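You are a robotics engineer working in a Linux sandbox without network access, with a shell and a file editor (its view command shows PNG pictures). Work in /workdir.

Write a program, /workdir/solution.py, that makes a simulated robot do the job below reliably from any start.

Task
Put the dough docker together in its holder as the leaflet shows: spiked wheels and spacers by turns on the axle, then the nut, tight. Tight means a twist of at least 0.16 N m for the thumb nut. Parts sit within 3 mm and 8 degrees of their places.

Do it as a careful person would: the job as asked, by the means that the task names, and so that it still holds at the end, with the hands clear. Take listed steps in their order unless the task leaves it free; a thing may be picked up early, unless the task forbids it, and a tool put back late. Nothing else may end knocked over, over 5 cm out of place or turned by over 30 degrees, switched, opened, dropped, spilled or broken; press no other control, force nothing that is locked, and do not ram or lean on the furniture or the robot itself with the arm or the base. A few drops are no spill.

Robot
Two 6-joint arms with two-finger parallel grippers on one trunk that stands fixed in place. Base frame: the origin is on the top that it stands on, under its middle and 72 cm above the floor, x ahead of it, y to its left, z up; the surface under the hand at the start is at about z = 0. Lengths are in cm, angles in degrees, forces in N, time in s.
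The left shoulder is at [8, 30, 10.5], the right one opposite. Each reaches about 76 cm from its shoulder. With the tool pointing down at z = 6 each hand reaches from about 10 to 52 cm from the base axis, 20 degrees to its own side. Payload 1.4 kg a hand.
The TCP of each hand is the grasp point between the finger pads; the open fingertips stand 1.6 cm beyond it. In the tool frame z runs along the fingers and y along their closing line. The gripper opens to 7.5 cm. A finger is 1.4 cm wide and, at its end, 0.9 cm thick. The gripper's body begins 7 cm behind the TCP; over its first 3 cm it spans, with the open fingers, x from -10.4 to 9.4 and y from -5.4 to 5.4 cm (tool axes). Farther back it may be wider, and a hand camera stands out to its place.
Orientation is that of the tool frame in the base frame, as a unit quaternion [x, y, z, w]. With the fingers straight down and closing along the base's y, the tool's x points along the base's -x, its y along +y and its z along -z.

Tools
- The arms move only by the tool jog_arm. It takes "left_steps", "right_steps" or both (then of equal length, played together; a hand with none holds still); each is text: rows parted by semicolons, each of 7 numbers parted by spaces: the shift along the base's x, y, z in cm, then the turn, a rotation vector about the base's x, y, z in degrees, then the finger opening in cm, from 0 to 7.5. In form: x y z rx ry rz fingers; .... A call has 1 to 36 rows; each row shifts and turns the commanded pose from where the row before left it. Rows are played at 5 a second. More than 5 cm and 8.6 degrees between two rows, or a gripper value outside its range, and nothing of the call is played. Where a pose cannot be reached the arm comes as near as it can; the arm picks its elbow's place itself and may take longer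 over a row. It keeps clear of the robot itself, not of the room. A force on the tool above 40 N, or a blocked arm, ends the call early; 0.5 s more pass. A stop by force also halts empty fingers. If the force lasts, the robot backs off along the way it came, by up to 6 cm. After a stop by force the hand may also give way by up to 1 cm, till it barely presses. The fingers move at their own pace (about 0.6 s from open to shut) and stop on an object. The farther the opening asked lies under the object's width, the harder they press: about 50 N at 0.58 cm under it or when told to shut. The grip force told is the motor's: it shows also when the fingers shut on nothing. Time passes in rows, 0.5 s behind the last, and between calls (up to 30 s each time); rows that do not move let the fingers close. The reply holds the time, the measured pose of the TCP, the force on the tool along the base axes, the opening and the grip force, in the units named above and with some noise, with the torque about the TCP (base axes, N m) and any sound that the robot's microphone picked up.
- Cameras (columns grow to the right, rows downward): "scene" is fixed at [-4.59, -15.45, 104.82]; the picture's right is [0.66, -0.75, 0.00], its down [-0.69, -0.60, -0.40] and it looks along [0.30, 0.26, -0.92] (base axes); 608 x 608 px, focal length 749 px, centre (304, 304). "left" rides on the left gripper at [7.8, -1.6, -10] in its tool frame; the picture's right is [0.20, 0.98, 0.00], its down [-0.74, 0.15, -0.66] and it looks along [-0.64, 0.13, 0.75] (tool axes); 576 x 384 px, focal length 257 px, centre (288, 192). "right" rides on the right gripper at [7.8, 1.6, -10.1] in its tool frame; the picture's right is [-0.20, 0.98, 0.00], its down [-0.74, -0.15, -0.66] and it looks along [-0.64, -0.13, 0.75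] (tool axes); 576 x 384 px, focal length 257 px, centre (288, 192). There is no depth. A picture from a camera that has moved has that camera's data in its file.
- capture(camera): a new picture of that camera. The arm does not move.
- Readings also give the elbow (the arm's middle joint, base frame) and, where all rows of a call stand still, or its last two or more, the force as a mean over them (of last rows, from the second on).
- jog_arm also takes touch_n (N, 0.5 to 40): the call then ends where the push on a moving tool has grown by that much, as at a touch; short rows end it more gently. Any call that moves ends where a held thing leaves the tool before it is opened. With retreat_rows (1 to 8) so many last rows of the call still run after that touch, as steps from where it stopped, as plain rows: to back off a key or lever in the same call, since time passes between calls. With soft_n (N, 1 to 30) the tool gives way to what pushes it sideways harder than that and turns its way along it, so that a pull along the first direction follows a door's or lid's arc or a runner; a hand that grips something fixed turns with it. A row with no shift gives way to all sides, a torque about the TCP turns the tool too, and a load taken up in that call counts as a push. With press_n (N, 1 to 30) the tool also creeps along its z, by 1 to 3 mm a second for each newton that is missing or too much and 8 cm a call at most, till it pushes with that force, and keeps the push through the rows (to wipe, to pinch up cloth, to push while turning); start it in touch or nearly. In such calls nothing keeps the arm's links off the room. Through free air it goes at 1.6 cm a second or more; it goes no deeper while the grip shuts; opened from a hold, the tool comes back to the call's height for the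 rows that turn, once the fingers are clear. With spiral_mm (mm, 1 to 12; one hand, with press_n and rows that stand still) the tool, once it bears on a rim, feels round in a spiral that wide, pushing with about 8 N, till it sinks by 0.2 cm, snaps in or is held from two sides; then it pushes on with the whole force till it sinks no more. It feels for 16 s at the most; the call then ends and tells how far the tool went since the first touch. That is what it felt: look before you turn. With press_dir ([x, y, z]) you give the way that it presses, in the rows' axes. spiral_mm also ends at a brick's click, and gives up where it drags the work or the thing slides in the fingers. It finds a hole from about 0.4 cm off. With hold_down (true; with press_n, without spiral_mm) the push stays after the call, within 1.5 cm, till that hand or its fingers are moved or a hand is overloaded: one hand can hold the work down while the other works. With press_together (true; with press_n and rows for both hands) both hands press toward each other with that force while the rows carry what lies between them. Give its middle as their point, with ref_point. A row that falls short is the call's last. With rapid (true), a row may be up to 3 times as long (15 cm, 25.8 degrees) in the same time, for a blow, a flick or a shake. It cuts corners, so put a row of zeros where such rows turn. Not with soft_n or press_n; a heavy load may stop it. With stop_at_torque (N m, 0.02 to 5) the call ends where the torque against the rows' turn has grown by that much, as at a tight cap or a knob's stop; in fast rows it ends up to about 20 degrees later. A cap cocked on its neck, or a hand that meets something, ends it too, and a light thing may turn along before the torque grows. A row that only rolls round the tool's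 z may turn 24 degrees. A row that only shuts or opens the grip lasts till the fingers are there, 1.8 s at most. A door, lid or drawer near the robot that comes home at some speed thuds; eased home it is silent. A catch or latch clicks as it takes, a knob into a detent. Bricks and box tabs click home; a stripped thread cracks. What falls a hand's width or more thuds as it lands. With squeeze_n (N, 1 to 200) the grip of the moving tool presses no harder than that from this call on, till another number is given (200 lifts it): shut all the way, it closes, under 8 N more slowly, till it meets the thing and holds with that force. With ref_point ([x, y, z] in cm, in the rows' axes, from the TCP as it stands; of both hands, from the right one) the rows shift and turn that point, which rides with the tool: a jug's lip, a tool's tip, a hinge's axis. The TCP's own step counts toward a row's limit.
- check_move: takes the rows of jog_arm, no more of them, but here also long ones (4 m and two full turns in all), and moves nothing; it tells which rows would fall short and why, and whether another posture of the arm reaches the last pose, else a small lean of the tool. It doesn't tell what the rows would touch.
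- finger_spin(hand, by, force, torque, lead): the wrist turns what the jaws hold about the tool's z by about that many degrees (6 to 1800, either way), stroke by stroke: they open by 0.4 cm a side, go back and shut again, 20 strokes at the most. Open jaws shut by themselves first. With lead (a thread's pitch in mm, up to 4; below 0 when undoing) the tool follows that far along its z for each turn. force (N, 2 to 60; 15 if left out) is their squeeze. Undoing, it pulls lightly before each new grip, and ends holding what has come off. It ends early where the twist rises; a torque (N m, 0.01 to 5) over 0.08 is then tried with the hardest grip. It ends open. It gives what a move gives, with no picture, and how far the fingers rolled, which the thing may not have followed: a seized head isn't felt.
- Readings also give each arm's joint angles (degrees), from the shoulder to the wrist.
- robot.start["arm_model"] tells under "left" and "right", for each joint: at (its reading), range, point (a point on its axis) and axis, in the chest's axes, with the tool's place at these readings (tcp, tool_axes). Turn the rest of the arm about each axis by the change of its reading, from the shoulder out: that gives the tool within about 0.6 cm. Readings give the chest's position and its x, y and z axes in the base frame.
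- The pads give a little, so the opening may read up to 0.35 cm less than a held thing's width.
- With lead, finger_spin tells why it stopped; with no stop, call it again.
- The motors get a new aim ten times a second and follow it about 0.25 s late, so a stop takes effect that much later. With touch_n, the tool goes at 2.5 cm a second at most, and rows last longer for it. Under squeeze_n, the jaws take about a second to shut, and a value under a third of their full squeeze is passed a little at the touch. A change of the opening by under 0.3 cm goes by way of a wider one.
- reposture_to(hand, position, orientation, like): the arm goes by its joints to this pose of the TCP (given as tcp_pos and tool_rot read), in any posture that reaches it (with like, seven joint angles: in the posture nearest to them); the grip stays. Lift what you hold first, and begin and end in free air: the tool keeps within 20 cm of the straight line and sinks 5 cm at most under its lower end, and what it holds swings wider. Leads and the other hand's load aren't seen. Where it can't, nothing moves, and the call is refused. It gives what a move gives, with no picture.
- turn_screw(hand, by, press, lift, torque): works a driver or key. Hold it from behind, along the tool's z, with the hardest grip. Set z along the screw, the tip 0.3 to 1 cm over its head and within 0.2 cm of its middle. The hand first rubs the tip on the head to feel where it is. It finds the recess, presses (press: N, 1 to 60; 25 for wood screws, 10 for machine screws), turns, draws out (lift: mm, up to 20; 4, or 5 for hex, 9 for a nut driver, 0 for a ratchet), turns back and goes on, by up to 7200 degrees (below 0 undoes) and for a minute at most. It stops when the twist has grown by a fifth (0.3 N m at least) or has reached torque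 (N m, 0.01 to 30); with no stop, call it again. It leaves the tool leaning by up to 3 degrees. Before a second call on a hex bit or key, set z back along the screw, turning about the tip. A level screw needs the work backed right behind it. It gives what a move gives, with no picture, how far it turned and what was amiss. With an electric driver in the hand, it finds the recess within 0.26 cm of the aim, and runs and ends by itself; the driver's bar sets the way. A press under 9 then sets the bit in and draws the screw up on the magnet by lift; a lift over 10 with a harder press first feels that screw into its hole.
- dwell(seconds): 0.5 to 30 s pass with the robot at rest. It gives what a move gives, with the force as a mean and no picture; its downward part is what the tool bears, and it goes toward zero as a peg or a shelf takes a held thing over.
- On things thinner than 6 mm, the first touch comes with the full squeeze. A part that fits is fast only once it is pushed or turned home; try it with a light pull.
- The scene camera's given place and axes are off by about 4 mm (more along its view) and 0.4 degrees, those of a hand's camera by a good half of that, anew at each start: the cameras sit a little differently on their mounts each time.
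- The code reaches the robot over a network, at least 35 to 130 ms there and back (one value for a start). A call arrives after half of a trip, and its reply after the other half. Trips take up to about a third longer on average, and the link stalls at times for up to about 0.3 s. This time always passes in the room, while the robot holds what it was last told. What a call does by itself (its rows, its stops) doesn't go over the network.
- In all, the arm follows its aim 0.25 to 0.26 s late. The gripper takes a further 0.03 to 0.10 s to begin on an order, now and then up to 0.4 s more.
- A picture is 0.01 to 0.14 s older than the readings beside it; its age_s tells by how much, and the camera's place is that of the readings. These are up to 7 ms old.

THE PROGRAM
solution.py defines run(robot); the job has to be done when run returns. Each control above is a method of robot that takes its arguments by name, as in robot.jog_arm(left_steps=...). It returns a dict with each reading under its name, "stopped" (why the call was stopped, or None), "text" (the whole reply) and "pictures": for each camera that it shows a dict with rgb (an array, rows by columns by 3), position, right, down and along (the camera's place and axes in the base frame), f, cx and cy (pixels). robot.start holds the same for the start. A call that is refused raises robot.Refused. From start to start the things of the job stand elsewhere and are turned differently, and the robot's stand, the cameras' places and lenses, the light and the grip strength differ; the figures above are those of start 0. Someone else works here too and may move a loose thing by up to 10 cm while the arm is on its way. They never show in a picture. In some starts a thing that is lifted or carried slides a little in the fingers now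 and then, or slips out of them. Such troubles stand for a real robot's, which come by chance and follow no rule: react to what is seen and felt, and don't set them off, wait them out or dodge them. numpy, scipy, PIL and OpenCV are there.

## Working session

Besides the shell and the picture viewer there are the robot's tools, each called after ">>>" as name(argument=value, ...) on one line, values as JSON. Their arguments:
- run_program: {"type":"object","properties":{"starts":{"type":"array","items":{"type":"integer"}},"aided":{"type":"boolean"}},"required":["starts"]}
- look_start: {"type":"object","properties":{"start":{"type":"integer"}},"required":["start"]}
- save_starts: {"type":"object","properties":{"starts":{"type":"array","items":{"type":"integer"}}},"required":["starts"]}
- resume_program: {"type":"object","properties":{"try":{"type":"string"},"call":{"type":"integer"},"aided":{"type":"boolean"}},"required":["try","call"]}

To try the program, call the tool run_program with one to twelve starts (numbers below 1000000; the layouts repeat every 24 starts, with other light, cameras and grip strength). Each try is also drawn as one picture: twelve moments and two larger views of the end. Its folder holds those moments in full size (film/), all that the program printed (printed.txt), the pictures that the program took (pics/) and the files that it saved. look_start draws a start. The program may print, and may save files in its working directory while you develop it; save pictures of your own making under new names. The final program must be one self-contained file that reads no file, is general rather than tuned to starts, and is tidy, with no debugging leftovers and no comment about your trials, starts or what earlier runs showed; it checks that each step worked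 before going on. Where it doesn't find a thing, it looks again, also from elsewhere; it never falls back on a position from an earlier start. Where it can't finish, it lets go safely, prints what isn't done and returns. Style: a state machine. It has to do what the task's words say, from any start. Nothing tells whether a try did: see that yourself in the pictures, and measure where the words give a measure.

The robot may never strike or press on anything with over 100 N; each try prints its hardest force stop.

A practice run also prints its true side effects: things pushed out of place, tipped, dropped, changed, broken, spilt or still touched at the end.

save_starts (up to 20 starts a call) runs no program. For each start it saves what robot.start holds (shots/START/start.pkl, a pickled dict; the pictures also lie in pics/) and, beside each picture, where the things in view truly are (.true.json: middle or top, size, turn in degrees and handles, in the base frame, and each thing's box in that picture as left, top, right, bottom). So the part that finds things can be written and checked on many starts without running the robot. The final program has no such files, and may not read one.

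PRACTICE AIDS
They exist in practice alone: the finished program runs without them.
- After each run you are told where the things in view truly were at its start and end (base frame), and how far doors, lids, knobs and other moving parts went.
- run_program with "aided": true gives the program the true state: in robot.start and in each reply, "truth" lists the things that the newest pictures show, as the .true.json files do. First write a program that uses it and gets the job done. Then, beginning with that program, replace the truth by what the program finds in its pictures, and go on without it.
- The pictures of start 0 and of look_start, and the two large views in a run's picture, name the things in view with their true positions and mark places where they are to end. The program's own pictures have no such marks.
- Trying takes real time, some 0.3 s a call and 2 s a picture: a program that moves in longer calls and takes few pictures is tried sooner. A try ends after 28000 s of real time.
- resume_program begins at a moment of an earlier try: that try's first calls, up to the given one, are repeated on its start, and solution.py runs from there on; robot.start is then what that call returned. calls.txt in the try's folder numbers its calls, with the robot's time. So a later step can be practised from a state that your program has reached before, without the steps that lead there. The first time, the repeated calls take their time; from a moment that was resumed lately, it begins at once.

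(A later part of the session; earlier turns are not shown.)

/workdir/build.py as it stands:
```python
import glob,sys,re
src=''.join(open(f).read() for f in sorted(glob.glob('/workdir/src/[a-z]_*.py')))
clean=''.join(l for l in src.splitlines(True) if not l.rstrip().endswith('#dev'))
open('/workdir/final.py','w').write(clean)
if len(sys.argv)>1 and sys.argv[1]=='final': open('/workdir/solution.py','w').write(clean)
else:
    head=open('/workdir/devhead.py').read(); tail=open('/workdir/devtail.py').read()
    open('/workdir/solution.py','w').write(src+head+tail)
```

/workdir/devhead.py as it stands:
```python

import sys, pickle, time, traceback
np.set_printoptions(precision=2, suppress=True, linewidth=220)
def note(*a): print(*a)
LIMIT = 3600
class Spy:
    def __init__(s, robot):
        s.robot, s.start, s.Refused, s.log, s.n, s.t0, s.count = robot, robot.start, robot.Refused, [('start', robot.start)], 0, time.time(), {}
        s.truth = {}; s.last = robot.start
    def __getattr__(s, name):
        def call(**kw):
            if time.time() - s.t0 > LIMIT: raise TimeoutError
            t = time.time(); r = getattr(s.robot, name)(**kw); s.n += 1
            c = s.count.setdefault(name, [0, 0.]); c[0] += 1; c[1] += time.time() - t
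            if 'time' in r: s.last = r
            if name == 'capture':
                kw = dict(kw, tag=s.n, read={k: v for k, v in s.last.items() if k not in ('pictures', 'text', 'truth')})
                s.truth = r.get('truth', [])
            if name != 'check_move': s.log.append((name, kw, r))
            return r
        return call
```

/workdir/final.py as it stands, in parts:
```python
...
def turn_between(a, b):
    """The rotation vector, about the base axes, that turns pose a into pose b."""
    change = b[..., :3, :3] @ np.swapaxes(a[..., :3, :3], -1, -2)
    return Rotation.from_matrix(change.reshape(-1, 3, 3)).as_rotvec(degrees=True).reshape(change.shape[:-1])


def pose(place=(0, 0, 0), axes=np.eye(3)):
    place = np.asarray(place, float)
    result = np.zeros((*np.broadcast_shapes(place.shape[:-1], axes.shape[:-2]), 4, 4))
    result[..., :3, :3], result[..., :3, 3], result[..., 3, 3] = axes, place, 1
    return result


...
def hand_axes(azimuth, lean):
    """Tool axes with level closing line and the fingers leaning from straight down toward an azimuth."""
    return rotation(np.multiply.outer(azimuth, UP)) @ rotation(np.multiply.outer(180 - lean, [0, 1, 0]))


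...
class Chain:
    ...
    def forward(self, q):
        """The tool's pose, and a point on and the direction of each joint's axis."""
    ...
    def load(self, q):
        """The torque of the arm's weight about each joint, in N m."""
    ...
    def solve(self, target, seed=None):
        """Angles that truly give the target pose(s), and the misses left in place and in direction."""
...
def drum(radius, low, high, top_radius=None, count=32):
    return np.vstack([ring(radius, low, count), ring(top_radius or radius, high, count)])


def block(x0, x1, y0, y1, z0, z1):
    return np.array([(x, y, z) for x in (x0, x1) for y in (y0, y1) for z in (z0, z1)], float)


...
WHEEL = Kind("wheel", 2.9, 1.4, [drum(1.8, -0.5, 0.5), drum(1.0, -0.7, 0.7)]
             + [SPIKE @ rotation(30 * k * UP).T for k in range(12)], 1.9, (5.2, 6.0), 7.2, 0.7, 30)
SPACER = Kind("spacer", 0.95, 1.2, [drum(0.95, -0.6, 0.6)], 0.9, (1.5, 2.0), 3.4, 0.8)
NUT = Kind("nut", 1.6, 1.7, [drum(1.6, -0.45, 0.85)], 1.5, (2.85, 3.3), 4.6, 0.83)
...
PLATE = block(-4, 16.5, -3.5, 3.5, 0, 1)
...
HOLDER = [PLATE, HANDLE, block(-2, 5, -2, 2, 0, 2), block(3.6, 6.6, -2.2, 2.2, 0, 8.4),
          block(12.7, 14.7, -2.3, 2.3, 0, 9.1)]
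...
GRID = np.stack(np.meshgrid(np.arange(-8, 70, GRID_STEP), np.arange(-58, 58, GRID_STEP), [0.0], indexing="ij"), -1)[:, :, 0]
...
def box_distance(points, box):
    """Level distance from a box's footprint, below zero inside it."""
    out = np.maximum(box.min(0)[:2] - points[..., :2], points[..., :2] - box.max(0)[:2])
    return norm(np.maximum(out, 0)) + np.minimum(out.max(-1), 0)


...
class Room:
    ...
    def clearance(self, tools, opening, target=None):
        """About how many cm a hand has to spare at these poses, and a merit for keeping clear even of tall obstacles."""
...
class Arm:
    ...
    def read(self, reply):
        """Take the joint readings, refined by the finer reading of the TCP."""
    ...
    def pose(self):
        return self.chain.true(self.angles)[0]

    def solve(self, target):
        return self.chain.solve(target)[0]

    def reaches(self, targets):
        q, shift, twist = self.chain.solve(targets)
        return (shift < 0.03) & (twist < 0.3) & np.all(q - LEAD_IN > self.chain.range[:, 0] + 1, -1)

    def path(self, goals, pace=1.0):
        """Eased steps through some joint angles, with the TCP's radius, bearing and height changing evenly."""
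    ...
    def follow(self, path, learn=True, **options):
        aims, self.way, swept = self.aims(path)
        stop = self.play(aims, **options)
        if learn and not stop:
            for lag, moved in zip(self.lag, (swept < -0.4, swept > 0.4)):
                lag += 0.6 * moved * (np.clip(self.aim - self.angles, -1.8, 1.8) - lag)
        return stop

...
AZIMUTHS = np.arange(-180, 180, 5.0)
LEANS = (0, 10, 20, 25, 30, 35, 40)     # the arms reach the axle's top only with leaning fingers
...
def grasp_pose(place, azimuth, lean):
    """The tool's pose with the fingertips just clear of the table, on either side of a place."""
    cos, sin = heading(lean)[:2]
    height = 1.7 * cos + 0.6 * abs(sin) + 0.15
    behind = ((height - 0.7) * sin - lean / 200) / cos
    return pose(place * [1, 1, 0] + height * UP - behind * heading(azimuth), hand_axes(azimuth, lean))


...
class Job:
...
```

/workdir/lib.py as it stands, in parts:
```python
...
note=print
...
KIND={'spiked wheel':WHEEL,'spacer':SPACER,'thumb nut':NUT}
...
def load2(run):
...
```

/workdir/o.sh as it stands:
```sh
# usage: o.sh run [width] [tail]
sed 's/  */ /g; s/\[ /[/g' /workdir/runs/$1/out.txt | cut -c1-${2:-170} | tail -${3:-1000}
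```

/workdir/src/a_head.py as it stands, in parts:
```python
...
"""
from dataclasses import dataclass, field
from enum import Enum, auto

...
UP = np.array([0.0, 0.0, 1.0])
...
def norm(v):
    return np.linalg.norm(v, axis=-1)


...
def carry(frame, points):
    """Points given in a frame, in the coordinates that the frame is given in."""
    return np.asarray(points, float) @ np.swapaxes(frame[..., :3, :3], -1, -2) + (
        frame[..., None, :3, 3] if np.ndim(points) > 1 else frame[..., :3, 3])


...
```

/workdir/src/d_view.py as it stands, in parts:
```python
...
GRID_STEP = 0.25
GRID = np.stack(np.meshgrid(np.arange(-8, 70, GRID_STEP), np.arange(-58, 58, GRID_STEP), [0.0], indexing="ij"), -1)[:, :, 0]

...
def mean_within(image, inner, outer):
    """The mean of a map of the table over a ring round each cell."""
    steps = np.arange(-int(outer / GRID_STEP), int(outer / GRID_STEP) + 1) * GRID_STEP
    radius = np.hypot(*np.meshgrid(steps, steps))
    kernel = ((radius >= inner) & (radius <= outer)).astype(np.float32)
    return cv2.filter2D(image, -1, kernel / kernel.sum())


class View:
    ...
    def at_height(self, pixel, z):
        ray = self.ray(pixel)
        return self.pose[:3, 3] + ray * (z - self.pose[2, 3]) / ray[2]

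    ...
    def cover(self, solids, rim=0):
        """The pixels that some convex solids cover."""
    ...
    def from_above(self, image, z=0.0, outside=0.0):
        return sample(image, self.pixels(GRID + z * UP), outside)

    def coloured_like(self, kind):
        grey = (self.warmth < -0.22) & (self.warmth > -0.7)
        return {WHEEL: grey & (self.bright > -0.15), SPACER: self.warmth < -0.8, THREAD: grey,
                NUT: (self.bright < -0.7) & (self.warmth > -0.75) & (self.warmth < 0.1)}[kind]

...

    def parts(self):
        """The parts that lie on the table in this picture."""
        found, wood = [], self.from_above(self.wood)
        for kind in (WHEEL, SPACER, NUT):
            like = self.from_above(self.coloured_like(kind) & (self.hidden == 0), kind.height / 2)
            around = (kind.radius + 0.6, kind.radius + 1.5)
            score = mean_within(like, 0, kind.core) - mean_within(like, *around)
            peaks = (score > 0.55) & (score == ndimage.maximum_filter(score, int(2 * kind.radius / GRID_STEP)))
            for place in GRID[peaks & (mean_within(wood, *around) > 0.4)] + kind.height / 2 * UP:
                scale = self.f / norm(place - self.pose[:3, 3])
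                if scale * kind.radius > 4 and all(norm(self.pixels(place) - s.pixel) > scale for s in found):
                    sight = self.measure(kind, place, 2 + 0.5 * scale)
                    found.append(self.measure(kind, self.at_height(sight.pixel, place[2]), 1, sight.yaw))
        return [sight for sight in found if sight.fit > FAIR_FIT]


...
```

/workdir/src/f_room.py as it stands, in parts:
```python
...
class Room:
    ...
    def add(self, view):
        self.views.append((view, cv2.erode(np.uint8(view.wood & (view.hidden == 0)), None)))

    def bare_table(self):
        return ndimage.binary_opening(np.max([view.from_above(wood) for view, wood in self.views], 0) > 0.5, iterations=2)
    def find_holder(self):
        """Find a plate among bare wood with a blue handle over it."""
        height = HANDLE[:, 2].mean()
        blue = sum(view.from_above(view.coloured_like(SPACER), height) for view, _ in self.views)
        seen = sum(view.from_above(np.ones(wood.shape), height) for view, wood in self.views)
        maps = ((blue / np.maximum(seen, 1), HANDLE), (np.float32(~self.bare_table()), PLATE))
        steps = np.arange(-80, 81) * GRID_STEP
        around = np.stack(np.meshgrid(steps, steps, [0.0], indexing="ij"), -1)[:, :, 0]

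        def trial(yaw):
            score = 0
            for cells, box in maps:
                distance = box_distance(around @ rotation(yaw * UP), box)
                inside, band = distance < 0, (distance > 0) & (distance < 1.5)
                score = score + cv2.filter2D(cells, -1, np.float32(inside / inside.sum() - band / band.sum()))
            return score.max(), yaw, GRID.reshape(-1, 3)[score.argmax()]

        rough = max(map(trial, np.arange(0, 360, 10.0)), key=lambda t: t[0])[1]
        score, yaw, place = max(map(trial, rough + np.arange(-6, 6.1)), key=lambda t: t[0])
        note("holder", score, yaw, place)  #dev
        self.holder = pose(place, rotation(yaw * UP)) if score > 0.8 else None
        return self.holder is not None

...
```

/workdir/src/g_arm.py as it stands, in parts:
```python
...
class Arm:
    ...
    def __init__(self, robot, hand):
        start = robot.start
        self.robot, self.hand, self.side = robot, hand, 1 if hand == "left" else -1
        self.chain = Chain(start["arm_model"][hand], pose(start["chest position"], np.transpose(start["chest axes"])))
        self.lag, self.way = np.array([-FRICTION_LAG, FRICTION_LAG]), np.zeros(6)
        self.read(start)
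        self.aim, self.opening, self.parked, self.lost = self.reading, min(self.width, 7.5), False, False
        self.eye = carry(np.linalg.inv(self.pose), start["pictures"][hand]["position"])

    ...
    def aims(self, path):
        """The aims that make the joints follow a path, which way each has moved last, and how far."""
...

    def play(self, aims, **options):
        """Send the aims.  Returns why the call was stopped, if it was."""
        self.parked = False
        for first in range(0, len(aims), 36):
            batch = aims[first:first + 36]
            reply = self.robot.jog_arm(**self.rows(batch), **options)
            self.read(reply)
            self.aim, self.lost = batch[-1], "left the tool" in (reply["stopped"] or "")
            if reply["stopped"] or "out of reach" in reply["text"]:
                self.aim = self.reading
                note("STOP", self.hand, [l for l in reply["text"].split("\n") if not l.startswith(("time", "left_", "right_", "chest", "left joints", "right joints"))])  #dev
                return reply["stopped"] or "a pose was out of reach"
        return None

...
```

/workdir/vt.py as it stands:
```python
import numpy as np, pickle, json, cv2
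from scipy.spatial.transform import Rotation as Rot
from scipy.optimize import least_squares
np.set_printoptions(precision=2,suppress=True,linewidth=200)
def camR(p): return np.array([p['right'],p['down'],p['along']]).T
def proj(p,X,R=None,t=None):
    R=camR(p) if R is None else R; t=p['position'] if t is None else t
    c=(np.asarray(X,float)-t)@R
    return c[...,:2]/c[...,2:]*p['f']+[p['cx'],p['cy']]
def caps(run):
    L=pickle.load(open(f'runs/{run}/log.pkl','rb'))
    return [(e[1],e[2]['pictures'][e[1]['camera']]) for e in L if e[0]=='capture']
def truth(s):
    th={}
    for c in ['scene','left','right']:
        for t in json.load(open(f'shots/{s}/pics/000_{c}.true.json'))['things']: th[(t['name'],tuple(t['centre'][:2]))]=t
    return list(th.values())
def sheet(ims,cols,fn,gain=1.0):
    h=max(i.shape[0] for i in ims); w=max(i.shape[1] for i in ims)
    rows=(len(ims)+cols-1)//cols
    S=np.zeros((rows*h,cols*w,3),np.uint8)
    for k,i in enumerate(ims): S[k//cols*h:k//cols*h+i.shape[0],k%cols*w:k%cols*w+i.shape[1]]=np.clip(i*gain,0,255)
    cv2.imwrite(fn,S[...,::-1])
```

```bash
cd /workdir; for s in 6 1 11; do echo "-- $s"; sh o.sh 022_start$s 200 | grep -v "settle\|hand would\|^ marks\|^==" | sed 's/^ \[\([0-9]*\) \([a-z]*\).*/[\1 \2]/' | tr '\n' '~' | sed 's/~plan/\nplan/g' | grep "grasp:" | sed 's/~DROP.*//' | cut -c1-330; done
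```

```text
-- 6
plan [21.48 -12.46 0.6 ] left -50.0 40 True merit 1.47 spare 1.15 seen 1~[79 left]~ located 0.91 True [0.28 -0.14]~[81 left]~ located 0.05 False [4.3 -8.06]~grasp: the spacer is not where it was~[84 scene]
plan [34.32 -3.66 0.6 ] left -100.0 0 False merit 1.61 spare 0.85 seen 0~[314 left]~ located 0.90 True [0.15 -0.01]~[316 left]~ located 0.34 False [0.06 0. ]~grasp: the spacer is not where it was~[319 scene]
plan [34.32 -3.66 0.6 ] right -70.0 0 False merit 0.98 spare 0.27 seen 0~[322 right]~ located 0.90 True [-0.54 -0.53]~[324 right]~ located 0.51 False [-0.64 -1.64]~grasp: the spacer is not where it was~[327 scene]
plan [34.32 -3.65 0.6 ] left -120.0 0 False merit 0.48 spare 0.08 seen 0~[330 left]~ located 0.88 True [0.05 -0.64]~[332 left]~ located 0.31 False [0.06 -0.3 ]~grasp: the spacer is not where it was~[335 scene]
plan [34.32 -3.65 0.6 ] left -100.0 0 False merit 1.61 spare 0.85 seen 0~[338 left]~ located 0.91 True [0.15 0.11]~[340 left]~ located 0.29 False [3.3 0.36]~grasp: the spacer is not where it was~[343 scene]
plan [34.33 -3.65 0.6 ] right -70.0 0 False merit 0.96 spare 0.26 seen 0~[346 right]~ located 0.88 True [-0.76 -0.09]~[348 right]~ located 0.57 False [0.06 -1.88]~grasp: the spacer is not where it was~[351 scene]
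-- 1
plan [40.07 -4.05 0.71] right -3.0 25 True merit 2.44 spare 1.34 seen 1~[217 right]~ located 0.87 True [-0.12 0.24]~[219 right]~ located 0.87 True [0.18 0.2 ]~ down [-0.03 -0.16 -0.21] [-0.16 -0.1 -0.36] [-1.0, -1.7, 2.1]~ down [-0.03 -0.15 -0.22] [-0.16 -0.1 -0.36] [0.9, 0.3, 1.4]~[223 right]~ bore fit 0.86 [-10.82 3.52] 4.61~g
plan [32.14 12.42 0.7 ] left -90.0 35 True merit 0.71 spare 0.07 seen 1~[293 left]~ located 0.03 False [-9.14 8.96]~grasp: the wheel is not where it was~[296 scene]
plan [32.12 12.43 0.7 ] left -90.0 40 True merit 1.95 spare 0.85 seen 1~[325 left]~ located 0.08 False [-6. 2.36]~grasp: the wheel is not where it was~[328 scene]
plan [32.12 12.43 0.7 ] left -90.0 40 True merit 1.95 spare 0.85 seen 1~[331 left]~ located 0.10 False [3.06 -9.02]~grasp: the wheel is not where it was~[334 scene]
plan [32.12 12.43 0.7 ] left -90.0 40 True merit 1.95 spare 0.85 seen 1~[337 left]~ located 0.09 False [2.52 -9.14]~grasp: the wheel is not where it was~[340 scene]
plan [48.58 -9.29 0.7 ] right 67.0 10 False merit -0.98 spare 0.33 seen 1~[343 right]~ located 0.81 True [0.27 -0.15]~[345 right]~ located 0.70 True [0.13 -0.38]~ down [-0.3 -0.26 -0.8 ] [-0.6 1.49 -0.02] [0.8, -0.2, 3.9]~grasp: the fingers do not get down beside the wheel~[350 scene]
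plan [32.12 12.44 0.7 ] left -90.0 40 True merit 1.95 spare 0.85 seen 1~[353 left]~ located 0.10 False [2.7 -8.72]~grasp: the wheel is not where it was~[356 scene]
-- 11
plan [16.32 22.97 0.7 ] right 132.0 30 True merit 2.52 spare 1.42 seen 1~[189 right]~ located 0.88 True [0.84 0.85]~[191 right]~ located 0.87 True [0.57 0.23]~STOP right ["right hand out of reach, approached as far as the arm can: row 3 (row 3: the arm would meet the robot's body; short by 0.3 cm and 0.0 degrees)"]~grasp: the ri
plan [37.88 -7.55 0.86] right -20.0 40 True merit 0.93 spare 0.60 seen 1~[201 right]~ located 0.85 True [0.06 -1.13]~[203 right]~ located 0.84 True [-0.1 -1.95]~ down [0.02 0.08 -0.63] [0.7 -0.33 0.31] [0.7, -0.5, 1.9]~grasp: the fingers do not get down beside the nut~[210 scene]
plan [28.96 -3.12 0.71] right 3.0 30 True merit 2.46 spare 1.36 seen 1~[238 right]~ located 0.90 True [-0.49 1.07]~[240 right]~ located 0.90 True [0.12 -0.38]~ down [-0.02 -0.04 -0.6 ] [0.37 -0.03 0.18] [0.2, 0.5, 3.5]~grasp: the fingers do not get down beside the wheel~[244 scene]
plan [28.72 -3.25 0.7 ] right 5.0 25 True merit 2.44 spare 1.34 seen 1~[261 right]~ located 0.89 True [0.02 0.67]~[263 right]~ located 0.88 True [0.25 0.2 ]~ down [0.01 0.01 -0.58] [0.51 -0.07 -0.14] [1.2, 1.5, 1.6]~grasp: the fingers do not get down beside the wheel~[267 scene]
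```

```bash
cd /workdir; cat > t9.py <<'E'
from lib import *
import vt
ims=[]
for r,ns in (('022_start6',(81,316)),('022_start1',(293,223)),('022_start11',(240,203))):
    V=load2(r)
    for n in ns: ims.append(V[n].rgb)
    del V
vt.sheet(ims,2,'v/a.png',1.3)
E
python t9.py; sh o.sh 022_start11 200 | grep -A9 "^ \[238"; sh o.sh 022_start1 200 | grep -A12 "^ \[217"
```

```text
 [238 right [] ['ODD', [('spacer', [25.9, -11.4, 0.9], 90)]] ]
 located 0.90 True [-0.49 1.07]
 [240 right [] ['ODD', [('spacer', [25.9, -11.4, 0.9], 90)]] ]
 located 0.90 True [0.12 -0.38]
 settle [0.03 0.06 -0.48] [0.73 -0.52 -0.4 ] [-0.23 0.05 3.28 -3.93 -0.32 0.55]
 down [-0.02 -0.04 -0.6 ] [0.37 -0.03 0.18] [0.2, 0.5, 3.5]
grasp: the fingers do not get down beside the wheel
== RECOVER 2
 [244 scene [] ['ODD', [('spacer', [25.9, -11.4, 0.9], 90)]] ]
== CHOOSE 2
 [217 right [([28.0, 7.0, 7.7], 0)] ]
 located 0.87 True [-0.12 0.24]
 [219 right [([28.0, 7.0, 7.7], 0)] ]
 located 0.87 True [0.18 0.2 ]
 settle [0.04 -0.06 -0.34] [-0.13 -0.16 -0.28] [0.48 0.55 1.01 -0.97 0.46 0.49]
 down [-0.03 -0.16 -0.21] [-0.16 -0.1 -0.36] [-1.0, -1.7, 2.1]
 down [-0.03 -0.15 -0.22] [-0.16 -0.1 -0.36] [0.9, 0.3, 1.4]
 [223 right [([28.0, 7.0, 7.7], 0)] ['ODD', [('spiked wheel', [40.0, -4.0, 0.9], 14)]] ]
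 bore fit 0.86 [-10.82 3.52] 4.61
grasp: the wheel is not well between the fingers
== RECOVER 2
 [226 scene [([28.0, 7.0, 7.7], 0)] ]
== CHOOSE 2
```

View /workdir/v/a.png

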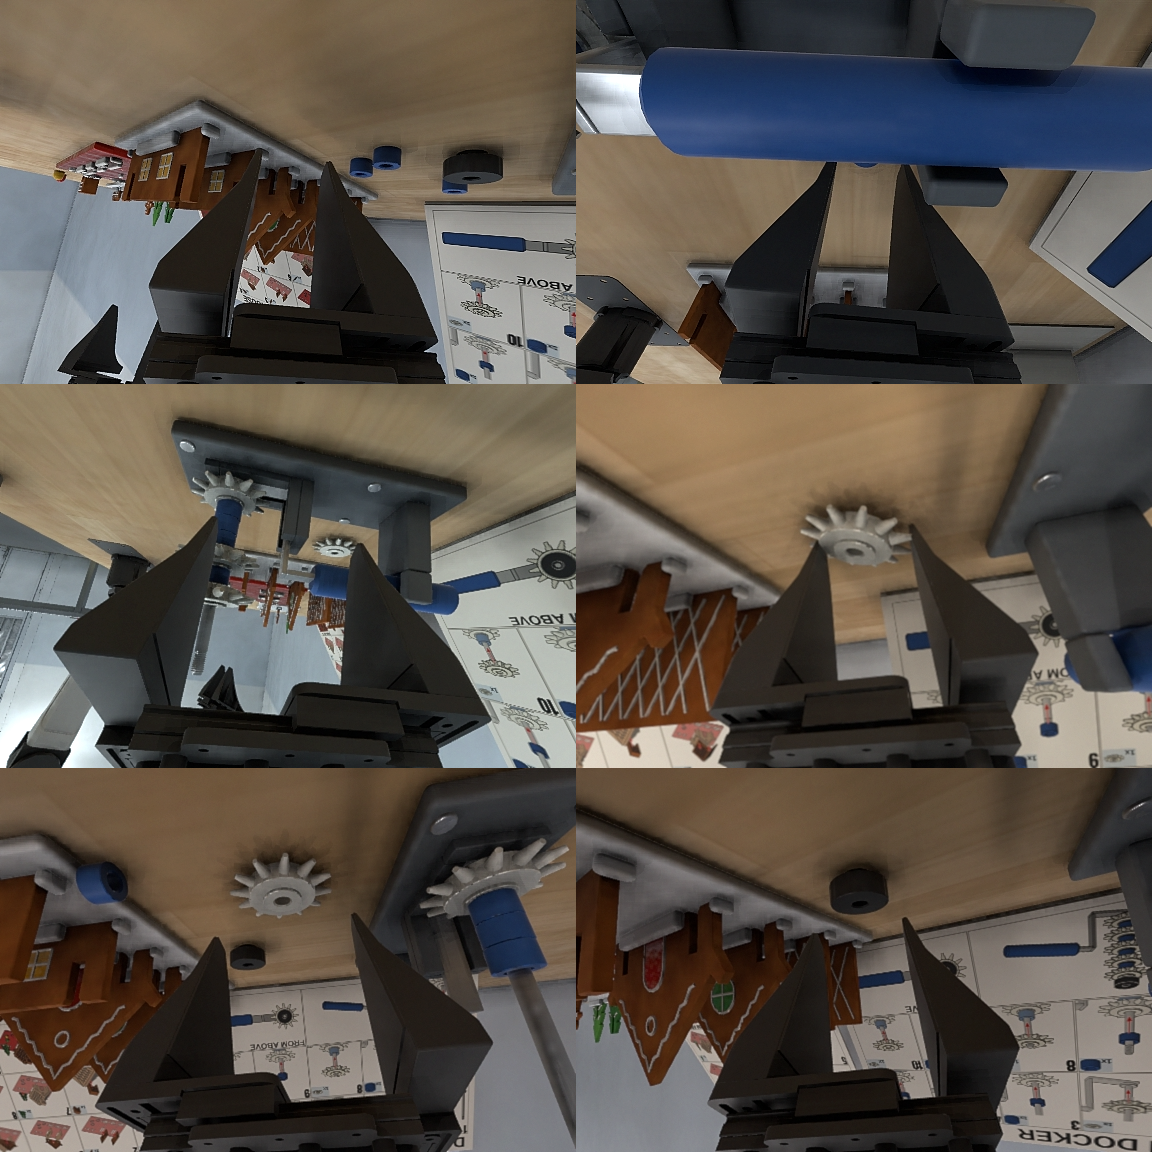

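```bash
cd /workdir; python - <<'E'
import pickle,numpy as np
np.set_printoptions(precision=2,suppress=True,linewidth=200)
L=pickle.load(open('runs/022_start11/log.pkl','rb')); st=L[0][1]
print(st['arm_model']['right']['range'])
cmd=np.array(st['right_tcp_pos'],float); tag=0
for e in L[1:]:
    if e[0]=='capture': tag=e[1]['tag']; continue
    if 'right_steps' in e[1]:
        r=np.array([[float(x) for x in row.split()] for row in e[1]['right_steps'].split(';')]); cmd=cmd+r[:,:3].sum(0); R=e[2]
        if R['stopped'] or 'out of reach' in R['text']: cmd=np.array(R['right_tcp_pos'])
        if 120<tag<275: print(tag,len(r),'cmd-meas',cmd-R['right_tcp_pos'],np.array(R['right_tcp_pos']),R['right_joint angles'],R['right_wrist_force'],[l[:80] for l in R['text'].split('\n') if not l.startswith(("time", "left_", "right_", "chest", "left joints", "right joints"))])
E
sh o.sh 022_start11 200 | grep "^plan\|settle\|STOP" | sed -n '20,70p' | grep -B12 -A3 "3.28"
```

```text
[[-148.0, 173.0], [-88.0, 118.0], [0.0, 0.0], [2.0, 175.0], [-88.0, 88.0], [2.0, 178.0], [-118.0, 118.0]]
123 22 cmd-meas [-0.12  0.01 -0.68] [25.69 -3.44  9.81] [55.2, -0.5, 0.0, 112.3, 43.8, 99.5, 23.3] [-0.2, -0.4, 2.0] []
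126 7 cmd-meas [-0.06 -0.1  -0.57] [25.6  -3.32  4.83] [55.4, 2.3, 0.0, 121.0, 32.3, 99.2, 23.1] [0.6, -1.0, 2.2] []
128 6 cmd-meas [-0.07  0.04 -0.45] [25.67 -3.43  4.72] [55.2, 1.8, 0.0, 122.0, 31.2, 99.4, 23.3] [1.2, -0.5, 1.7] []
128 6 cmd-meas [-0.1  -0.09 -0.55] [25.74 -3.19  5.02] [55.4, 2.2, 0.0, 120.8, 32.2, 99.5, 23.5] [1.4, 0.7, 1.9] []
128 3 cmd-meas [-0.07 -0.12 -0.53] [25.65 -3.23  2.69] [55.4, 3.9, 0.0, 124.7, 26.4, 99.5, 23.6] [1.1, -0.6, 2.4] []
128 2 cmd-meas [-0.06 -0.1  -0.44] [25.64 -3.25  2.6 ] [55.4, 3.9, 0.0, 125.0, 26.1, 99.5, 23.4] [-0.8, -0.8, 2.2] []
133 23 cmd-meas [-0.13  0.02  0.46] [27.58  7.01 20.42] [59.3, 22.8, 0.0, 60.0, 70.0, 88.6, -0.7] [4.5, 6.2, 4.4] []
133 2 cmd-meas [-0.11  0.01  0.48] [27.56  7.02 20.4 ] [59.3, 22.9, 0.0, 60.0, 70.1, 88.5, -0.5] [2.5, 3.1, 1.6] ['heard: thud']
133 22 cmd-meas [-0.55  0.17 -0.1 ] [ 28.21 -44.28  22.29] [-32.0, -16.1, 0.0, 98.0, 67.8, 91.2, -0.1] [2.0, -0.5, 3.7] []
149 21 cmd-meas [ 0.03  0.03 -0.62] [37.01 -6.41  9.59] [46.9, 11.9, 0.0, 101.7, 45.9, 125.5, 61.0] [0.3, -0.3, 1.5] []
152 7 cmd-meas [-0.04  0.02 -0.5 ] [36.95 -6.37  4.68] [46.8, 14.9, 0.0, 109.3, 35.6, 125.1, 60.6] [0.5, -1.1, 1.4] []
154 3 cmd-meas [-0.06 -0.06 -0.49] [37.01 -6.31  2.34] [46.9, 17.0, 0.0, 112.3, 30.4, 125.2, 60.9] [0.2, 0.1, 2.3] []
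154 2 cmd-meas [-0.03  0.05 -0.27] [36.98 -6.42  2.12] [47.0, 17.2, 0.0, 112.8, 30.0, 125.8, 61.2] [0.9, 0.9, 2.0] []
157 5 cmd-meas [-0.1  -0.11  1.04] [37.21 -6.74 13.62] [46.4, 11.6, 0.0, 92.7, 55.8, 125.7, 60.7] [0.1, -0.8, -3.2] []
157 2 cmd-meas [-0.09 -0.14  0.84] [37.2  -6.71 13.82] [46.5, 11.3, 0.0, 92.7, 55.8, 125.7, 60.7] [0.6, 0.1, -1.3] ['heard: thud']
157 20 cmd-meas [-0.04 -0.02  0.07] [ 28.08 -43.96  22.28] [-31.9, -16.7, 0.0, 98.5, 68.0, 90.5, -0.3] [2.2, -0.3, 3.3] []
186 36 cmd-meas [-0.11  0.06 -0.57] [16.02 23.52 11.48] [74.9, 59.6, 0.0, 19.1, 78.8, 63.6, -53.0] [-1.8, -4.7, -1.2] []
189 8 cmd-meas [-0.02  0.34  0.52] [15.68 23.09  4.72] [75.2, 55.3, 0.0, 42.4, 63.9, 63.9, -53.0] [-1.2, -3.9, -0.9] []
191 6 cmd-meas [0.02 0.39 0.81] [15.74 23.27  4.98] [75.2, 54.9, 0.0, 42.7, 63.2, 64.0, -52.7] [-1.5, -5.3, -1.6] []
191 6 cmd-meas [0.03 0.23 0.72] [15.8  23.56  5.46] [75.3, 54.6, 0.0, 42.3, 62.9, 64.1, -52.6] [6.1, 13.2, 2.0] []
191 3 cmd-meas [0. 0. 0.] [15.76 23.57  3.88] [75.3, 53.8, 0.0, 47.4, 58.4, 64.2, -52.5] [2.7, 5.8, 1.2] ['right hand out of reach, approached as far as the arm can: row 3 (row 3: the arm']
191 2 cmd-meas [ 0.    0.   -0.01] [15.76 23.57  3.89] [75.3, 53.8, 0.0, 47.5, 58.4, 64.2, -52.5] [2.5, 5.7, 1.2] []
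191 36 cmd-meas [-0.68 -0.32 -0.92] [ 35.05 -38.59  23.05] [-16.3, -9.1, 0.0, 91.5, 65.8, 88.3, -7.7] [5.2, 0.0, 3.3] []
191 5 cmd-meas [-0.68 -0.11 -0.95] [ 28.39 -44.13  23.32] [-30.7, -15.9, 0.0, 95.7, 69.1, 92.5, -0.1] [2.5, -0.1, 2.7] []
198 21 cmd-meas [-0.02 -0.28 -1.51] [36.63 -6.29  9.97] [47.4, 13.0, 0.0, 98.9, 49.8, 125.5, 61.0] [0.1, 0.9, 2.3] []
201 7 cmd-meas [-0.24 -0.19 -1.39] [36.86 -6.52  4.87] [46.9, 15.7, 0.0, 107.4, 38.4, 125.3, 60.8] [0.4, -2.1, 1.5] []
203 6 cmd-meas [-0.18 -0.1  -1.46] [36.71 -6.46  5.15] [47.2, 15.0, 0.0, 107.9, 38.2, 125.5, 60.9] [1.0, -0.9, 1.3] []
203 6 cmd-meas [-0.12 -0.08 -1.28] [36.65 -6.44  4.94] [47.2, 15.0, 0.0, 108.3, 37.7, 125.4, 61.2] [0.7, 0.4, 1.4] []
203 6 cmd-meas [-0.17 -0.2  -1.32] [36.71 -6.33  4.98] [47.3, 15.2, 0.0, 108.0, 37.9, 125.6, 61.2] [1.0, -0.1, 1.9] []
203 4 cmd-meas [-0.09 -0.36 -1.4 ] [36.74 -6.41  2.89] [47.3, 16.8, 0.0, 111.1, 33.2, 125.7, 61.6] [0.7, -0.5, 1.9] []
203 2 cmd-meas [-0.09 -0.36 -1.39] [36.74 -6.41  2.88] [47.3, 16.8, 0.0, 111.1, 33.2, 125.7, 61.6] [-1.1, -0.2, 1.7] []
203 23 cmd-meas [ 0.03 -0.28 -0.84] [ 27.85 -44.42  22.41] [-31.4, -16.1, 0.0, 97.5, 68.6, 93.2, -0.2] [2.1, 0.6, 3.6] []
235 22 cmd-meas [-0.12 -0.2  -1.21] [28.1  -2.23  9.82] [57.0, 5.8, 0.0, 105.7, 48.2, 113.1, 50.0] [0.7, 1.5, 2.2] []
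238 7 cmd-meas [-0.04 -0.22 -1.3 ] [27.99 -2.34  5.14] [56.9, 8.0, 0.0, 114.1, 37.8, 112.6, 49.5] [2.4, 1.5, 2.2] []
240 4 cmd-meas [-0.15 -0.35 -1.36] [28.01 -2.2   3.07] [57.1, 9.6, 0.0, 117.4, 32.7, 113.1, 50.3] [0.2, 0.5, 3.5] []
240 2 cmd-meas [-0.11 -0.36 -1.36] [27.97 -2.19  3.07] [57.2, 9.6, 0.0, 117.4, 32.7, 113.1, 50.3] [0.2, -0.8, 2.6] []
240 24 cmd-meas [-0.06 -0.24 -0.77] [ 28.01 -44.32  22.34] [-31.8, -16.1, 0.0, 97.9, 68.2, 91.9, -0.3] [0.2, 1.4, 0.0] []
258 22 cmd-meas [ 0.09 -0.25 -1.16] [27.84 -2.37  9.84] [55.1, 7.4, 0.0, 103.0, 51.5, 108.1, 47.2] [-0.8, -1.6, 0.7] []
261 7 cmd-meas [ 0.02 -0.22 -1.22] [27.91 -2.53  5.12] [54.8, 9.4, 0.0, 111.6, 40.9, 108.0, 47.1] [0.2, -2.7, 0.7] []
263 3 cmd-meas [-0.13 -0.31 -1.35] [27.88 -2.38  3.05] [54.9, 11.0, 0.0, 114.8, 36.0, 107.9, 46.9] [1.2, 1.5, 1.6] []
263 2 cmd-meas [-0.12 -0.3  -1.33] [27.87 -2.39  3.03] [54.9, 11.0, 0.0, 114.8, 36.0, 107.8, 46.9] [0.3, -0.6, 1.5] []
263 24 cmd-meas [ 0.05 -0.26 -0.69] [ 27.96 -44.3   22.17] [-32.0, -16.1, 0.0, 98.1, 68.2, 91.5, -0.9] [3.3, -0.4, 2.8] []
STOP right ["right hand out of reach, approached as far as the arm can: row 3 (row 3: the arm would meet the robot's body; short by 0.3 cm and 0.0 degrees)"]
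plan [37.88 -7.55 0.86] right -20.0 40 True merit 0.93 spare 0.60 seen 1
 settle [-0.09 0.17 -0.4 ] [1.22 -1.22 -0.01] [0.1 -0.13 3.77 -4.42 -0.17 0.2 ]
 settle [0.06 0.11 -0.67] [0.94 -0.71 -0.18] [0.08 0.13 3.54 -4.39 -0.27 0.45]
 settle [0.12 0.09 -0.46] [0.68 -0.72 -0.01] [0.07 0.1 3.17 -4.05 -0.19 0.34]
 settle [0.06 -0.02 -0.5 ] [0.81 -0.6 -0.07] [-0.05 -0.13 3.56 -4.25 -0.34 0.34]
plan [17.66 5.93 0.7 ] left -68.0 20 True merit 2.49 spare 1.39 seen 1
 settle [0.13 -0.21 -0.09] [0.37 -0.25 -0.11] [0.39 0.7 0.76 -1.16 0.81 0.27]
 settle [0. -0.07 -0.09] [0.41 0.01 0.07] [0.5 1.08 0.51 -1.02 0.91 0.47]
plan [14.05 -3.02 0.61] left -80.0 20 True merit 2.60 spare 1.50 seen 1
 settle [0.01 0.08 0.18] [-0.22 -0.32 -0.35] [0.21 0.6 0.71 -1.03 0.66 0.07]
plan [28.96 -3.12 0.71] right 3.0 30 True merit 2.46 spare 1.36 seen 1
 settle [0.03 0.06 -0.48] [0.73 -0.52 -0.4 ] [-0.23 0.05 3.28 -3.93 -0.32 0.55]
plan [37.93 -7.52 0.84] left 0.0 20 True merit 0.47 spare 0.29 seen 1
 settle [-0.09 0.11 -0.49] [0.49 0.06 0.23] [0.31 -0.32 0.32 -0.67 0.57 0.46]
 settle [-0.08 0.09 -0.25] [0.28 -0.17 0.02] [0.4 -0.37 1. -1.12 0.77 0.42]
```

```bash
cd /workdir; python build.py; cat >> solution.py <<'E'

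def run(robot):
    job = Job(robot); arm = job.arms[1]
    def seq(tag):
        out = []
        for t in (pose((30, -30, 12), hand_axes(0, 20)), pose((30, -30, 6), hand_axes(0, 20)), pose((28, -44, 21.5), hand_axes(-32, 28))):
            arm.follow(arm.path([arm.solve(t)]), learn=False); a, m = arm.chain.forward(arm.aim)[0], arm.chain.forward(arm.reading)[0]
            out.append((a - m)[:3, 3]); out.append(turn_between(m, a))
        print(tag, *out)
    seq('0'); seq('1')
    for k in range(2):
        robot.jog_arm(right_steps='0.5 0 1 0 2 0 7'); seq('off')
        tool = arm.chain.forward(arm.aim)[0]
        r = robot.reposture_to(hand='right', position=tool[:3, 3].tolist(), orientation=Rotation.from_matrix(tool[:3, :3]).as_quat().tolist(), like=np.insert(arm.aim, 2, 0).tolist())
        arm.read(r); print([l for l in r['text'].split('\n') if not l.startswith(("left_", "right_", "chest"))], tool[:3, 3] - r['right_tcp_pos'])
        seq('anchored')
E
cat > t9.py <<'E'
import glob,pickle,sys
src=open('/workdir/final.py').read(); exec(src)
np.set_printoptions(precision=2,suppress=True,linewidth=200)
class R: start=pickle.load(open('shots/4/start.pkl','rb'))
job=Job(R); job.room.holder=pose((28,7,0)); job.room.unknown_distance=np.full(GRID.shape[:2],10.,np.float32)
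kind={'w':WHEEL,'n':NUT,'s':SPACER}[sys.argv[1]]; job.room.stack_top=float(sys.argv[2])
for y in (3.6+kind.radius+np.array([0,1,2,3.5,5])).tolist()+[4,2,0]:
    row=[]
    for x in range(-11,22,2):
        p=np.array([28+x,7+y,0.])
        if box_distance(p-[28,7,0],PLATE)<kind.radius-.05: row.append('    .    '); continue
        best=(-9,)
        for lean in LEANS:
            az=AZIMUTHS[::3]; g=grasp_pose(p,az,lean); sp=job.room.clearance(g,kind.opening)[0]
            ok=job.arms[0].reaches(g)|job.arms[1].reaches(g); sp[~ok]=-9
            best=max(best,(round(sp.max(),1),-lean,az[sp.argmax()]))
        row.append('%4.1f/%-4d'%(best[0],-best[1]))
    print('%4.1f'%y,''.join(row),flush=True)
E
(timeout 550 python t9.py w 12.4 > v/mapw.txt &) ; timeout 550 python t9.py n 13.8 > v/mapn.txt; sleep 5; cat v/mapw.txt v/mapn.txt
```

```text
 6.5  1.5/0    1.5/0    1.4/30   1.5/40   1.0/40   0.4/40   0.4/40   0.6/40   0.8/40   0.7/40   0.9/0    0.9/0    1.4/40   1.2/40   1.5/40   1.5/35   1.5/40  
 7.5  1.5/0    1.5/0    1.5/40   1.5/35   1.5/40   1.4/40   1.4/40   1.3/40   1.4/40   1.2/40   1.5/40   1.5/40   1.5/35   1.5/40   1.5/35   1.5/35   1.5/30  
 8.5  1.5/0    1.5/0    1.5/0    1.5/30   1.5/35   1.5/40   1.5/40   1.5/40   1.5/35   1.5/40   1.5/35   1.5/35   1.5/35   1.5/35   1.5/35   1.5/30   1.5/0   
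10.0  1.5/0    1.5/0    1.5/0    1.5/0    1.5/30   1.5/30   1.5/30   1.5/35   1.5/30   1.5/30   1.5/30   1.5/30   1.5/25   1.5/25   1.5/0    1.5/0    1.5/0   
11.5  1.5/0    1.5/0    1.5/0    1.5/0    1.5/0    1.5/0    1.5/0    1.5/0    1.5/0    1.5/0    1.5/0    1.5/0    1.5/0    1.5/0    1.5/0    1.5/0    1.5/0   
 4.0  1.5/0    1.5/30   1.2/40      .        .        .        .        .        .        .        .        .        .        .        .        .     0.9/0   
 2.0  1.5/0    1.5/35   1.1/40      .        .        .        .        .        .        .        .        .        .        .        .        .     0.9/0   
 0.0  1.5/0    1.5/40   0.3/40      .        .        .        .        .        .        .        .        .        .        .        .        .    -0.1/0   
 5.2  1.5/0    1.5/0    1.1/35   0.9/40  -0.2/40  -0.9/40  -0.9/40  -0.7/40  -0.4/40   0.6/0    0.8/0    0.8/0    0.8/0    0.8/0    0.9/0    1.3/40   1.3/40  
 6.2  1.5/0    1.5/0    1.3/35   1.2/40   0.5/40  -0.1/40  -0.1/40   0.1/40   0.5/40   0.8/40   0.9/0    0.9/0    0.9/0    0.9/0    1.3/40   1.5/40   1.5/40  
 7.2  1.5/0    1.5/0    1.5/0    1.5/40   1.1/40   0.6/40   0.6/40   1.1/40   1.4/40   1.5/40   1.3/40   1.3/40   1.4/40   1.5/40   1.5/40   1.5/35   1.5/30  
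 8.7  1.5/0    1.5/0    1.5/0    1.5/0    1.5/35   1.5/40   1.5/40   1.5/35   1.5/35   1.5/35   1.5/35   1.5/35   1.5/35   1.5/35   1.5/35   1.5/0    1.5/0   
10.2  1.5/0    1.5/0    1.5/0    1.5/0    1.5/0    1.5/0    1.5/0    1.5/0    1.5/0    1.5/0    1.5/0    1.5/0    1.5/0    1.5/0    1.5/0    1.5/0    1.5/0   
 4.0  1.5/0    1.5/35   1.0/40      .        .        .        .        .        .        .        .        .        .        .        .     0.9/0    0.9/0   
 2.0  1.5/0    1.5/35   1.0/40      .        .        .        .        .        .        .        .        .        .        .        .     0.1/0    0.9/0   
 0.0  1.5/0    1.5/40   0.3/40      .        .        .        .        .        .        .        .        .        .        .        .    -0.2/0   -0.4/0   
```

>>> run_program(starts=[0], aided=true)

```text
start 0: the program ran to its end; ended at 41 s after 22 calls; force stops 0; side effects: none; picture: runs/023_start0/film.png
truly, at the start (base frame, cm): spiked wheel middle [6.8, 14.6, 0.7], turned 77.0 degrees; spacer middle [18.0, -6.4, 0.6], turned 61.0 degrees; spiked wheel middle [18.6, 17.7, 0.7], turned 120.0 degrees; spacer middle [11.9, -4.0, 0.6], turned -147.0 degrees; spiked wheel middle [21.3, 8.5, 0.7], turned -12.0 degrees; spacer middle [23.5, -8.1, 0.6], turned 54.0 degrees; spiked wheel middle [33.3, 24.3, 0.7], turned -145.0 degrees; spacer middle [24.3, -13.3, 0.6], turned -151.0 degrees; spiked wheel middle [39.6, 14.8, 0.7], turned 154.0 degrees; thumb nut middle [31.0, -7.7, 0.9], turned -56.0 degrees; roof panel middle [38.0, -25.0, 4.9], turned -90.0 degrees; roof panel middle [42.5, -25.0, 4.9], turned -90.0 degrees; window gable middle [33.5, -25.0, 5.7], turned -90.0 degrees; door gable middle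 [29.0, -25.0, 5.7], turned -90.0 degrees; large panel holder middle [31.3, -25.0, 1.0], turned -90.0 degrees; gingerbread wall middle [24.5, -25.0, 3.3], turned -90.0 degrees
truly, at the end (base frame, cm): spiked wheel middle [6.8, 14.6, 0.7], turned 77.0 degrees; spacer middle [18.0, -6.4, 0.6], turned 61.0 degrees; spiked wheel middle [18.6, 17.7, 0.7], turned 120.0 degrees; spacer middle [11.9, -4.0, 0.6], turned -147.0 degrees; spiked wheel middle [21.3, 8.5, 0.7], turned -12.0 degrees; spacer middle [23.5, -8.1, 0.6], turned 54.0 degrees; spiked wheel middle [33.3, 24.3, 0.7], turned -145.0 degrees; spacer middle [24.3, -13.3, 0.6], turned -151.0 degrees; spiked wheel middle [39.6, 14.8, 0.7], turned 154.0 degrees; thumb nut middle [31.0, -7.7, 0.9], turned -56.0 degrees; iced cake board middle [28.0, -50.0, 0.9], turned -90.0 degrees; door gable middle [28.4, -24.9, 5.7], turned -90.0 degrees; window gable middle [34.2, -24.9, 5.7], turned -90.0 degrees; gingerbread wall middle [24.5, -25.0, 3.3], turned -90.0 degrees; roof panel middle [38.0, -25.0, 4.9], turned -90.0 degrees; gingerbread wall middle [20.0, -25.0, 3.3], turned -90.0 degrees
0 [ 0.02 -0.14  0.05] [-0.6  -0.61  0.23] [-1.64 -0.06 -1.42] [-0.54  4.3   0.48] [-0.03 -0.09  0.12] [0.17 0.18 0.24]
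1 [-0.    0.   -0.26] [-0.47  0.54  0.06] [-0.41 -0.13 -0.47] [-0.67  1.35  0.39] [-0.08 -0.09  0.25] [0.25 0.19 0.17]
off [-0.38 -0.06 -1.34] [ 0.62 -1.54 -0.2 ] [-0.97 -0.08 -1.6 ] [ 0.92 -0.62 -0.05] [-0.51 -0.03 -0.86] [ 0.27 -2.05  0.12]
['time: 20.6'] [ 0.02  0.01 -0.03]
anchored [-0.03 -0.08 -0.18] [-0.5   0.12 -0.2 ] [-0.42 -0.22 -0.6 ] [-0.51  1.18  0.19] [-0.01 -0.    0.25] [0.26 0.01 0.1 ]
off [-0.48  0.12 -1.39] [ 0.61 -1.49 -0.33] [-0.92 -0.06 -1.59] [ 1.21 -1.06 -0.31] [-0.56 -0.06 -0.79] [ 0.24 -2.02  0.12]
['time: 35.1'] [0.01 0.02 0.01]
anchored [ 0.02  0.09 -0.26] [-0.25  0.12 -0.1 ] [-0.42 -0.08 -0.49] [-0.24  1.28 -0.17] [-0.04 -0.02  0.16] [0.32 0.12 0.04]
```

```bash
cd /workdir; python - <<'E'
p='src/g_arm.py'; s=open(p).read()
s=s.replace('''        self.aim, self.opening, self.parked, self.lost = self.reading, min(self.width, 7.5), False, False
''','''        self.aim, self.opening = self.reading, min(self.width, 7.5)
        self.parked = self.lost = self.adrift = False
''')
s=s.replace('''    def play(self, aims, **options):
        """Send the aims.  Returns why the call was stopped, if it was."""
        self.parked = False
''','''    def anchor(self):
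        """Make the robot's commanded pose the aim again; after a row that fell short it is not known."""
        tool = self.chain.forward(self.aim)[0]
        with suppress(self.robot.Refused):
            self.robot.reposture_to(hand=self.hand, position=tool[:3, 3].tolist(),
                                    orientation=Rotation.from_matrix(tool[:3, :3]).as_quat().tolist())
            self.adrift = False
        note("   anchor", not self.adrift)  #dev

    def play(self, aims, **options):
        """Send the aims.  Returns why the call was stopped, if it was."""
        if self.adrift:
            self.anchor()
        self.parked = False
''')
s=s.replace('''                self.aim = self.reading
                note''','''                self.aim, self.adrift = self.reading, not reply["stopped"]
                note''')
s=s.replace('''orientation=Rotation.from_matrix(tool[:3, :3]).as_quat().tolist())''','''orientation=Rotation.from_matrix(tool[:3, :3]).as_quat().tolist(),
                                    like=np.insert(self.aim, 2, 0).tolist())''')
open(p,'w').write(s)
p='src/a_head.py'; s=open(p).read()
s=s.replace("from dataclasses import dataclass, field\n","from contextlib import suppress\nfrom dataclasses import dataclass\n")
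open(p,'w').write(s)
p='src/d_view.py'; s=open(p).read()
s=s.replace("GRID = np.stack(np.meshgrid(np.arange(-8, 70, GRID_STEP), np.arange(-58, 58, GRID_STEP), [0.0], indexing=\"ij\"), -1)[:, :, 0]",
"GRID = GRID_STEP * np.mgrid[-64:272, -304:304, 0:1][..., 0].transpose(1, 2, 0)      # the cells of maps of the table")
a=s.index("    def parts(self):"); b=s.index("                scale = self.f /")
s=s[:a]+'''    def share(self, mask, z, inner, outer):
        """For each cell of the table, how much of what can be seen of a ring round it lies in a mask."""
        clear = self.hidden == 0
        within, seen = (mean_within(self.from_above(image, z), inner, outer) for image in (mask & clear, clear))
        return within / np.maximum(seen, 0.6)

    def parts(self):
        """The parts that lie on the table in this picture."""
        found = []
        for kind in (WHEEL, SPACER, NUT):
            like, around = self.coloured_like(kind), (kind.radius + 0.6, kind.radius + 1.5)
            score = self.share(like, kind.height / 2, 0, kind.core) - self.share(like, kind.height / 2, *around)
            peaks = (score > 0.55) & (score == ndimage.maximum_filter(score, int(2 * kind.radius / GRID_STEP)))
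            for place in GRID[peaks & (self.share(self.wood, 0, *around) > 0.4)] + kind.height / 2 * UP:
'''+s[b:]
open(p,'w').write(s)
p='src/f_room.py'; s=open(p).read()
s=s.replace('''        self.views.append((view, cv2.erode(np.uint8(view.wood & (view.hidden == 0)), None)))
''','''        self.views.append((view, cv2.erode(np.uint8(view.wood & (view.hidden == 0)), None)))
        del self.views[30:-50]
''')
s=s.replace('''        steps = np.arange(-80, 81) * GRID_STEP
        around = np.stack(np.meshgrid(steps, steps, [0.0], indexing="ij"), -1)[:, :, 0]
''','''        around = GRID_STEP * np.mgrid[-80:81, -80:81, 0:1][..., 0].transpose(1, 2, 0)
''')
open(p,'w').write(s)
E
cat > t9.py <<'E'
from lib import *
import vt
def solids(k):
    P=[np.array([8,s*30,0.])+block(-3.6,3.6,-10,10,0,.8) for s in (1,-1)]+[np.array([8,s*30,0.])+drum(5,0,14) for s in (1,-1)]+[drum(5.3,0,4),drum(3.5,0,14)]
    return P+[carry(k['holder'],s) for s in HOLDER+[drum(2.9,0,11)]]
for r in sys.argv[1:]:
    V=load2(r); miss={}; false={}; tot=0; t0=time.time(); nv=0
    for n,v in V.items():
        if v.camera!='scene' or v.k['holder'] is None: continue
        v.hidden=v.cover(solids(v.k),1); S=v.parts(); nv+=1
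        T=[t for t in v.truth if t['name'] in KIND and t['centre'][2]<2]
        F=[(s.kind,v.at_height(s.pixel,s.kind.height/2),s.fit) for s in S]
        for t in T:
            tot+=1; f=[x[2] for x in F if x[0] is KIND[t['name']] and norm((x[1]-t['centre'])[:2])<1.3]
            if not f or f[0]<KIND[t['name']].sure_fit: miss.setdefault((t['name'][-5:],round(t['centre'][0]),round(t['centre'][1]),t['tilt']),[]).append((n,round(float(f[0]),2) if f else 0))
        for k,p,fit in F:
            if fit>k.sure_fit and not any(norm((p-t['centre'])[:2])<1.3 for t in T): false.setdefault((k.name,round(p[0]),round(p[1])),[]).append(round(float(fit),2))
    print(r,tot,'%.2f s'%((time.time()-t0)/nv),'\n miss',{k:(len(x),x[0],max(y[1] for y in x)) for k,x in miss.items()},'\n false',false)
    del V
E
python t9.py 022_start1 022_start6 022_start9 022_start11
```

```text
022_start1 90 1.30 s 
 miss {('b nut', 33, 14, 180): (6, (322, 0), 0)} 
 false {}
022_start6 89 1.65 s 
 miss {('b nut', -6, -11, 0): (4, (142, 0), 0), ('b nut', -6, -10, 0): (14, (208, 0), 0)} 
 false {}
022_start9 144 1.56 s 
 miss {('b nut', 17, -2, 90): (10, (254, 0.68), 0.69), ('wheel', 26, 66, 0): (1, (377, 0), 0)} 
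 false {}
022_start11 119 1.25 s 
 miss {('pacer', 26, -11, 90): (11, (235, 0.77), 0.77)} 
 false {}
```

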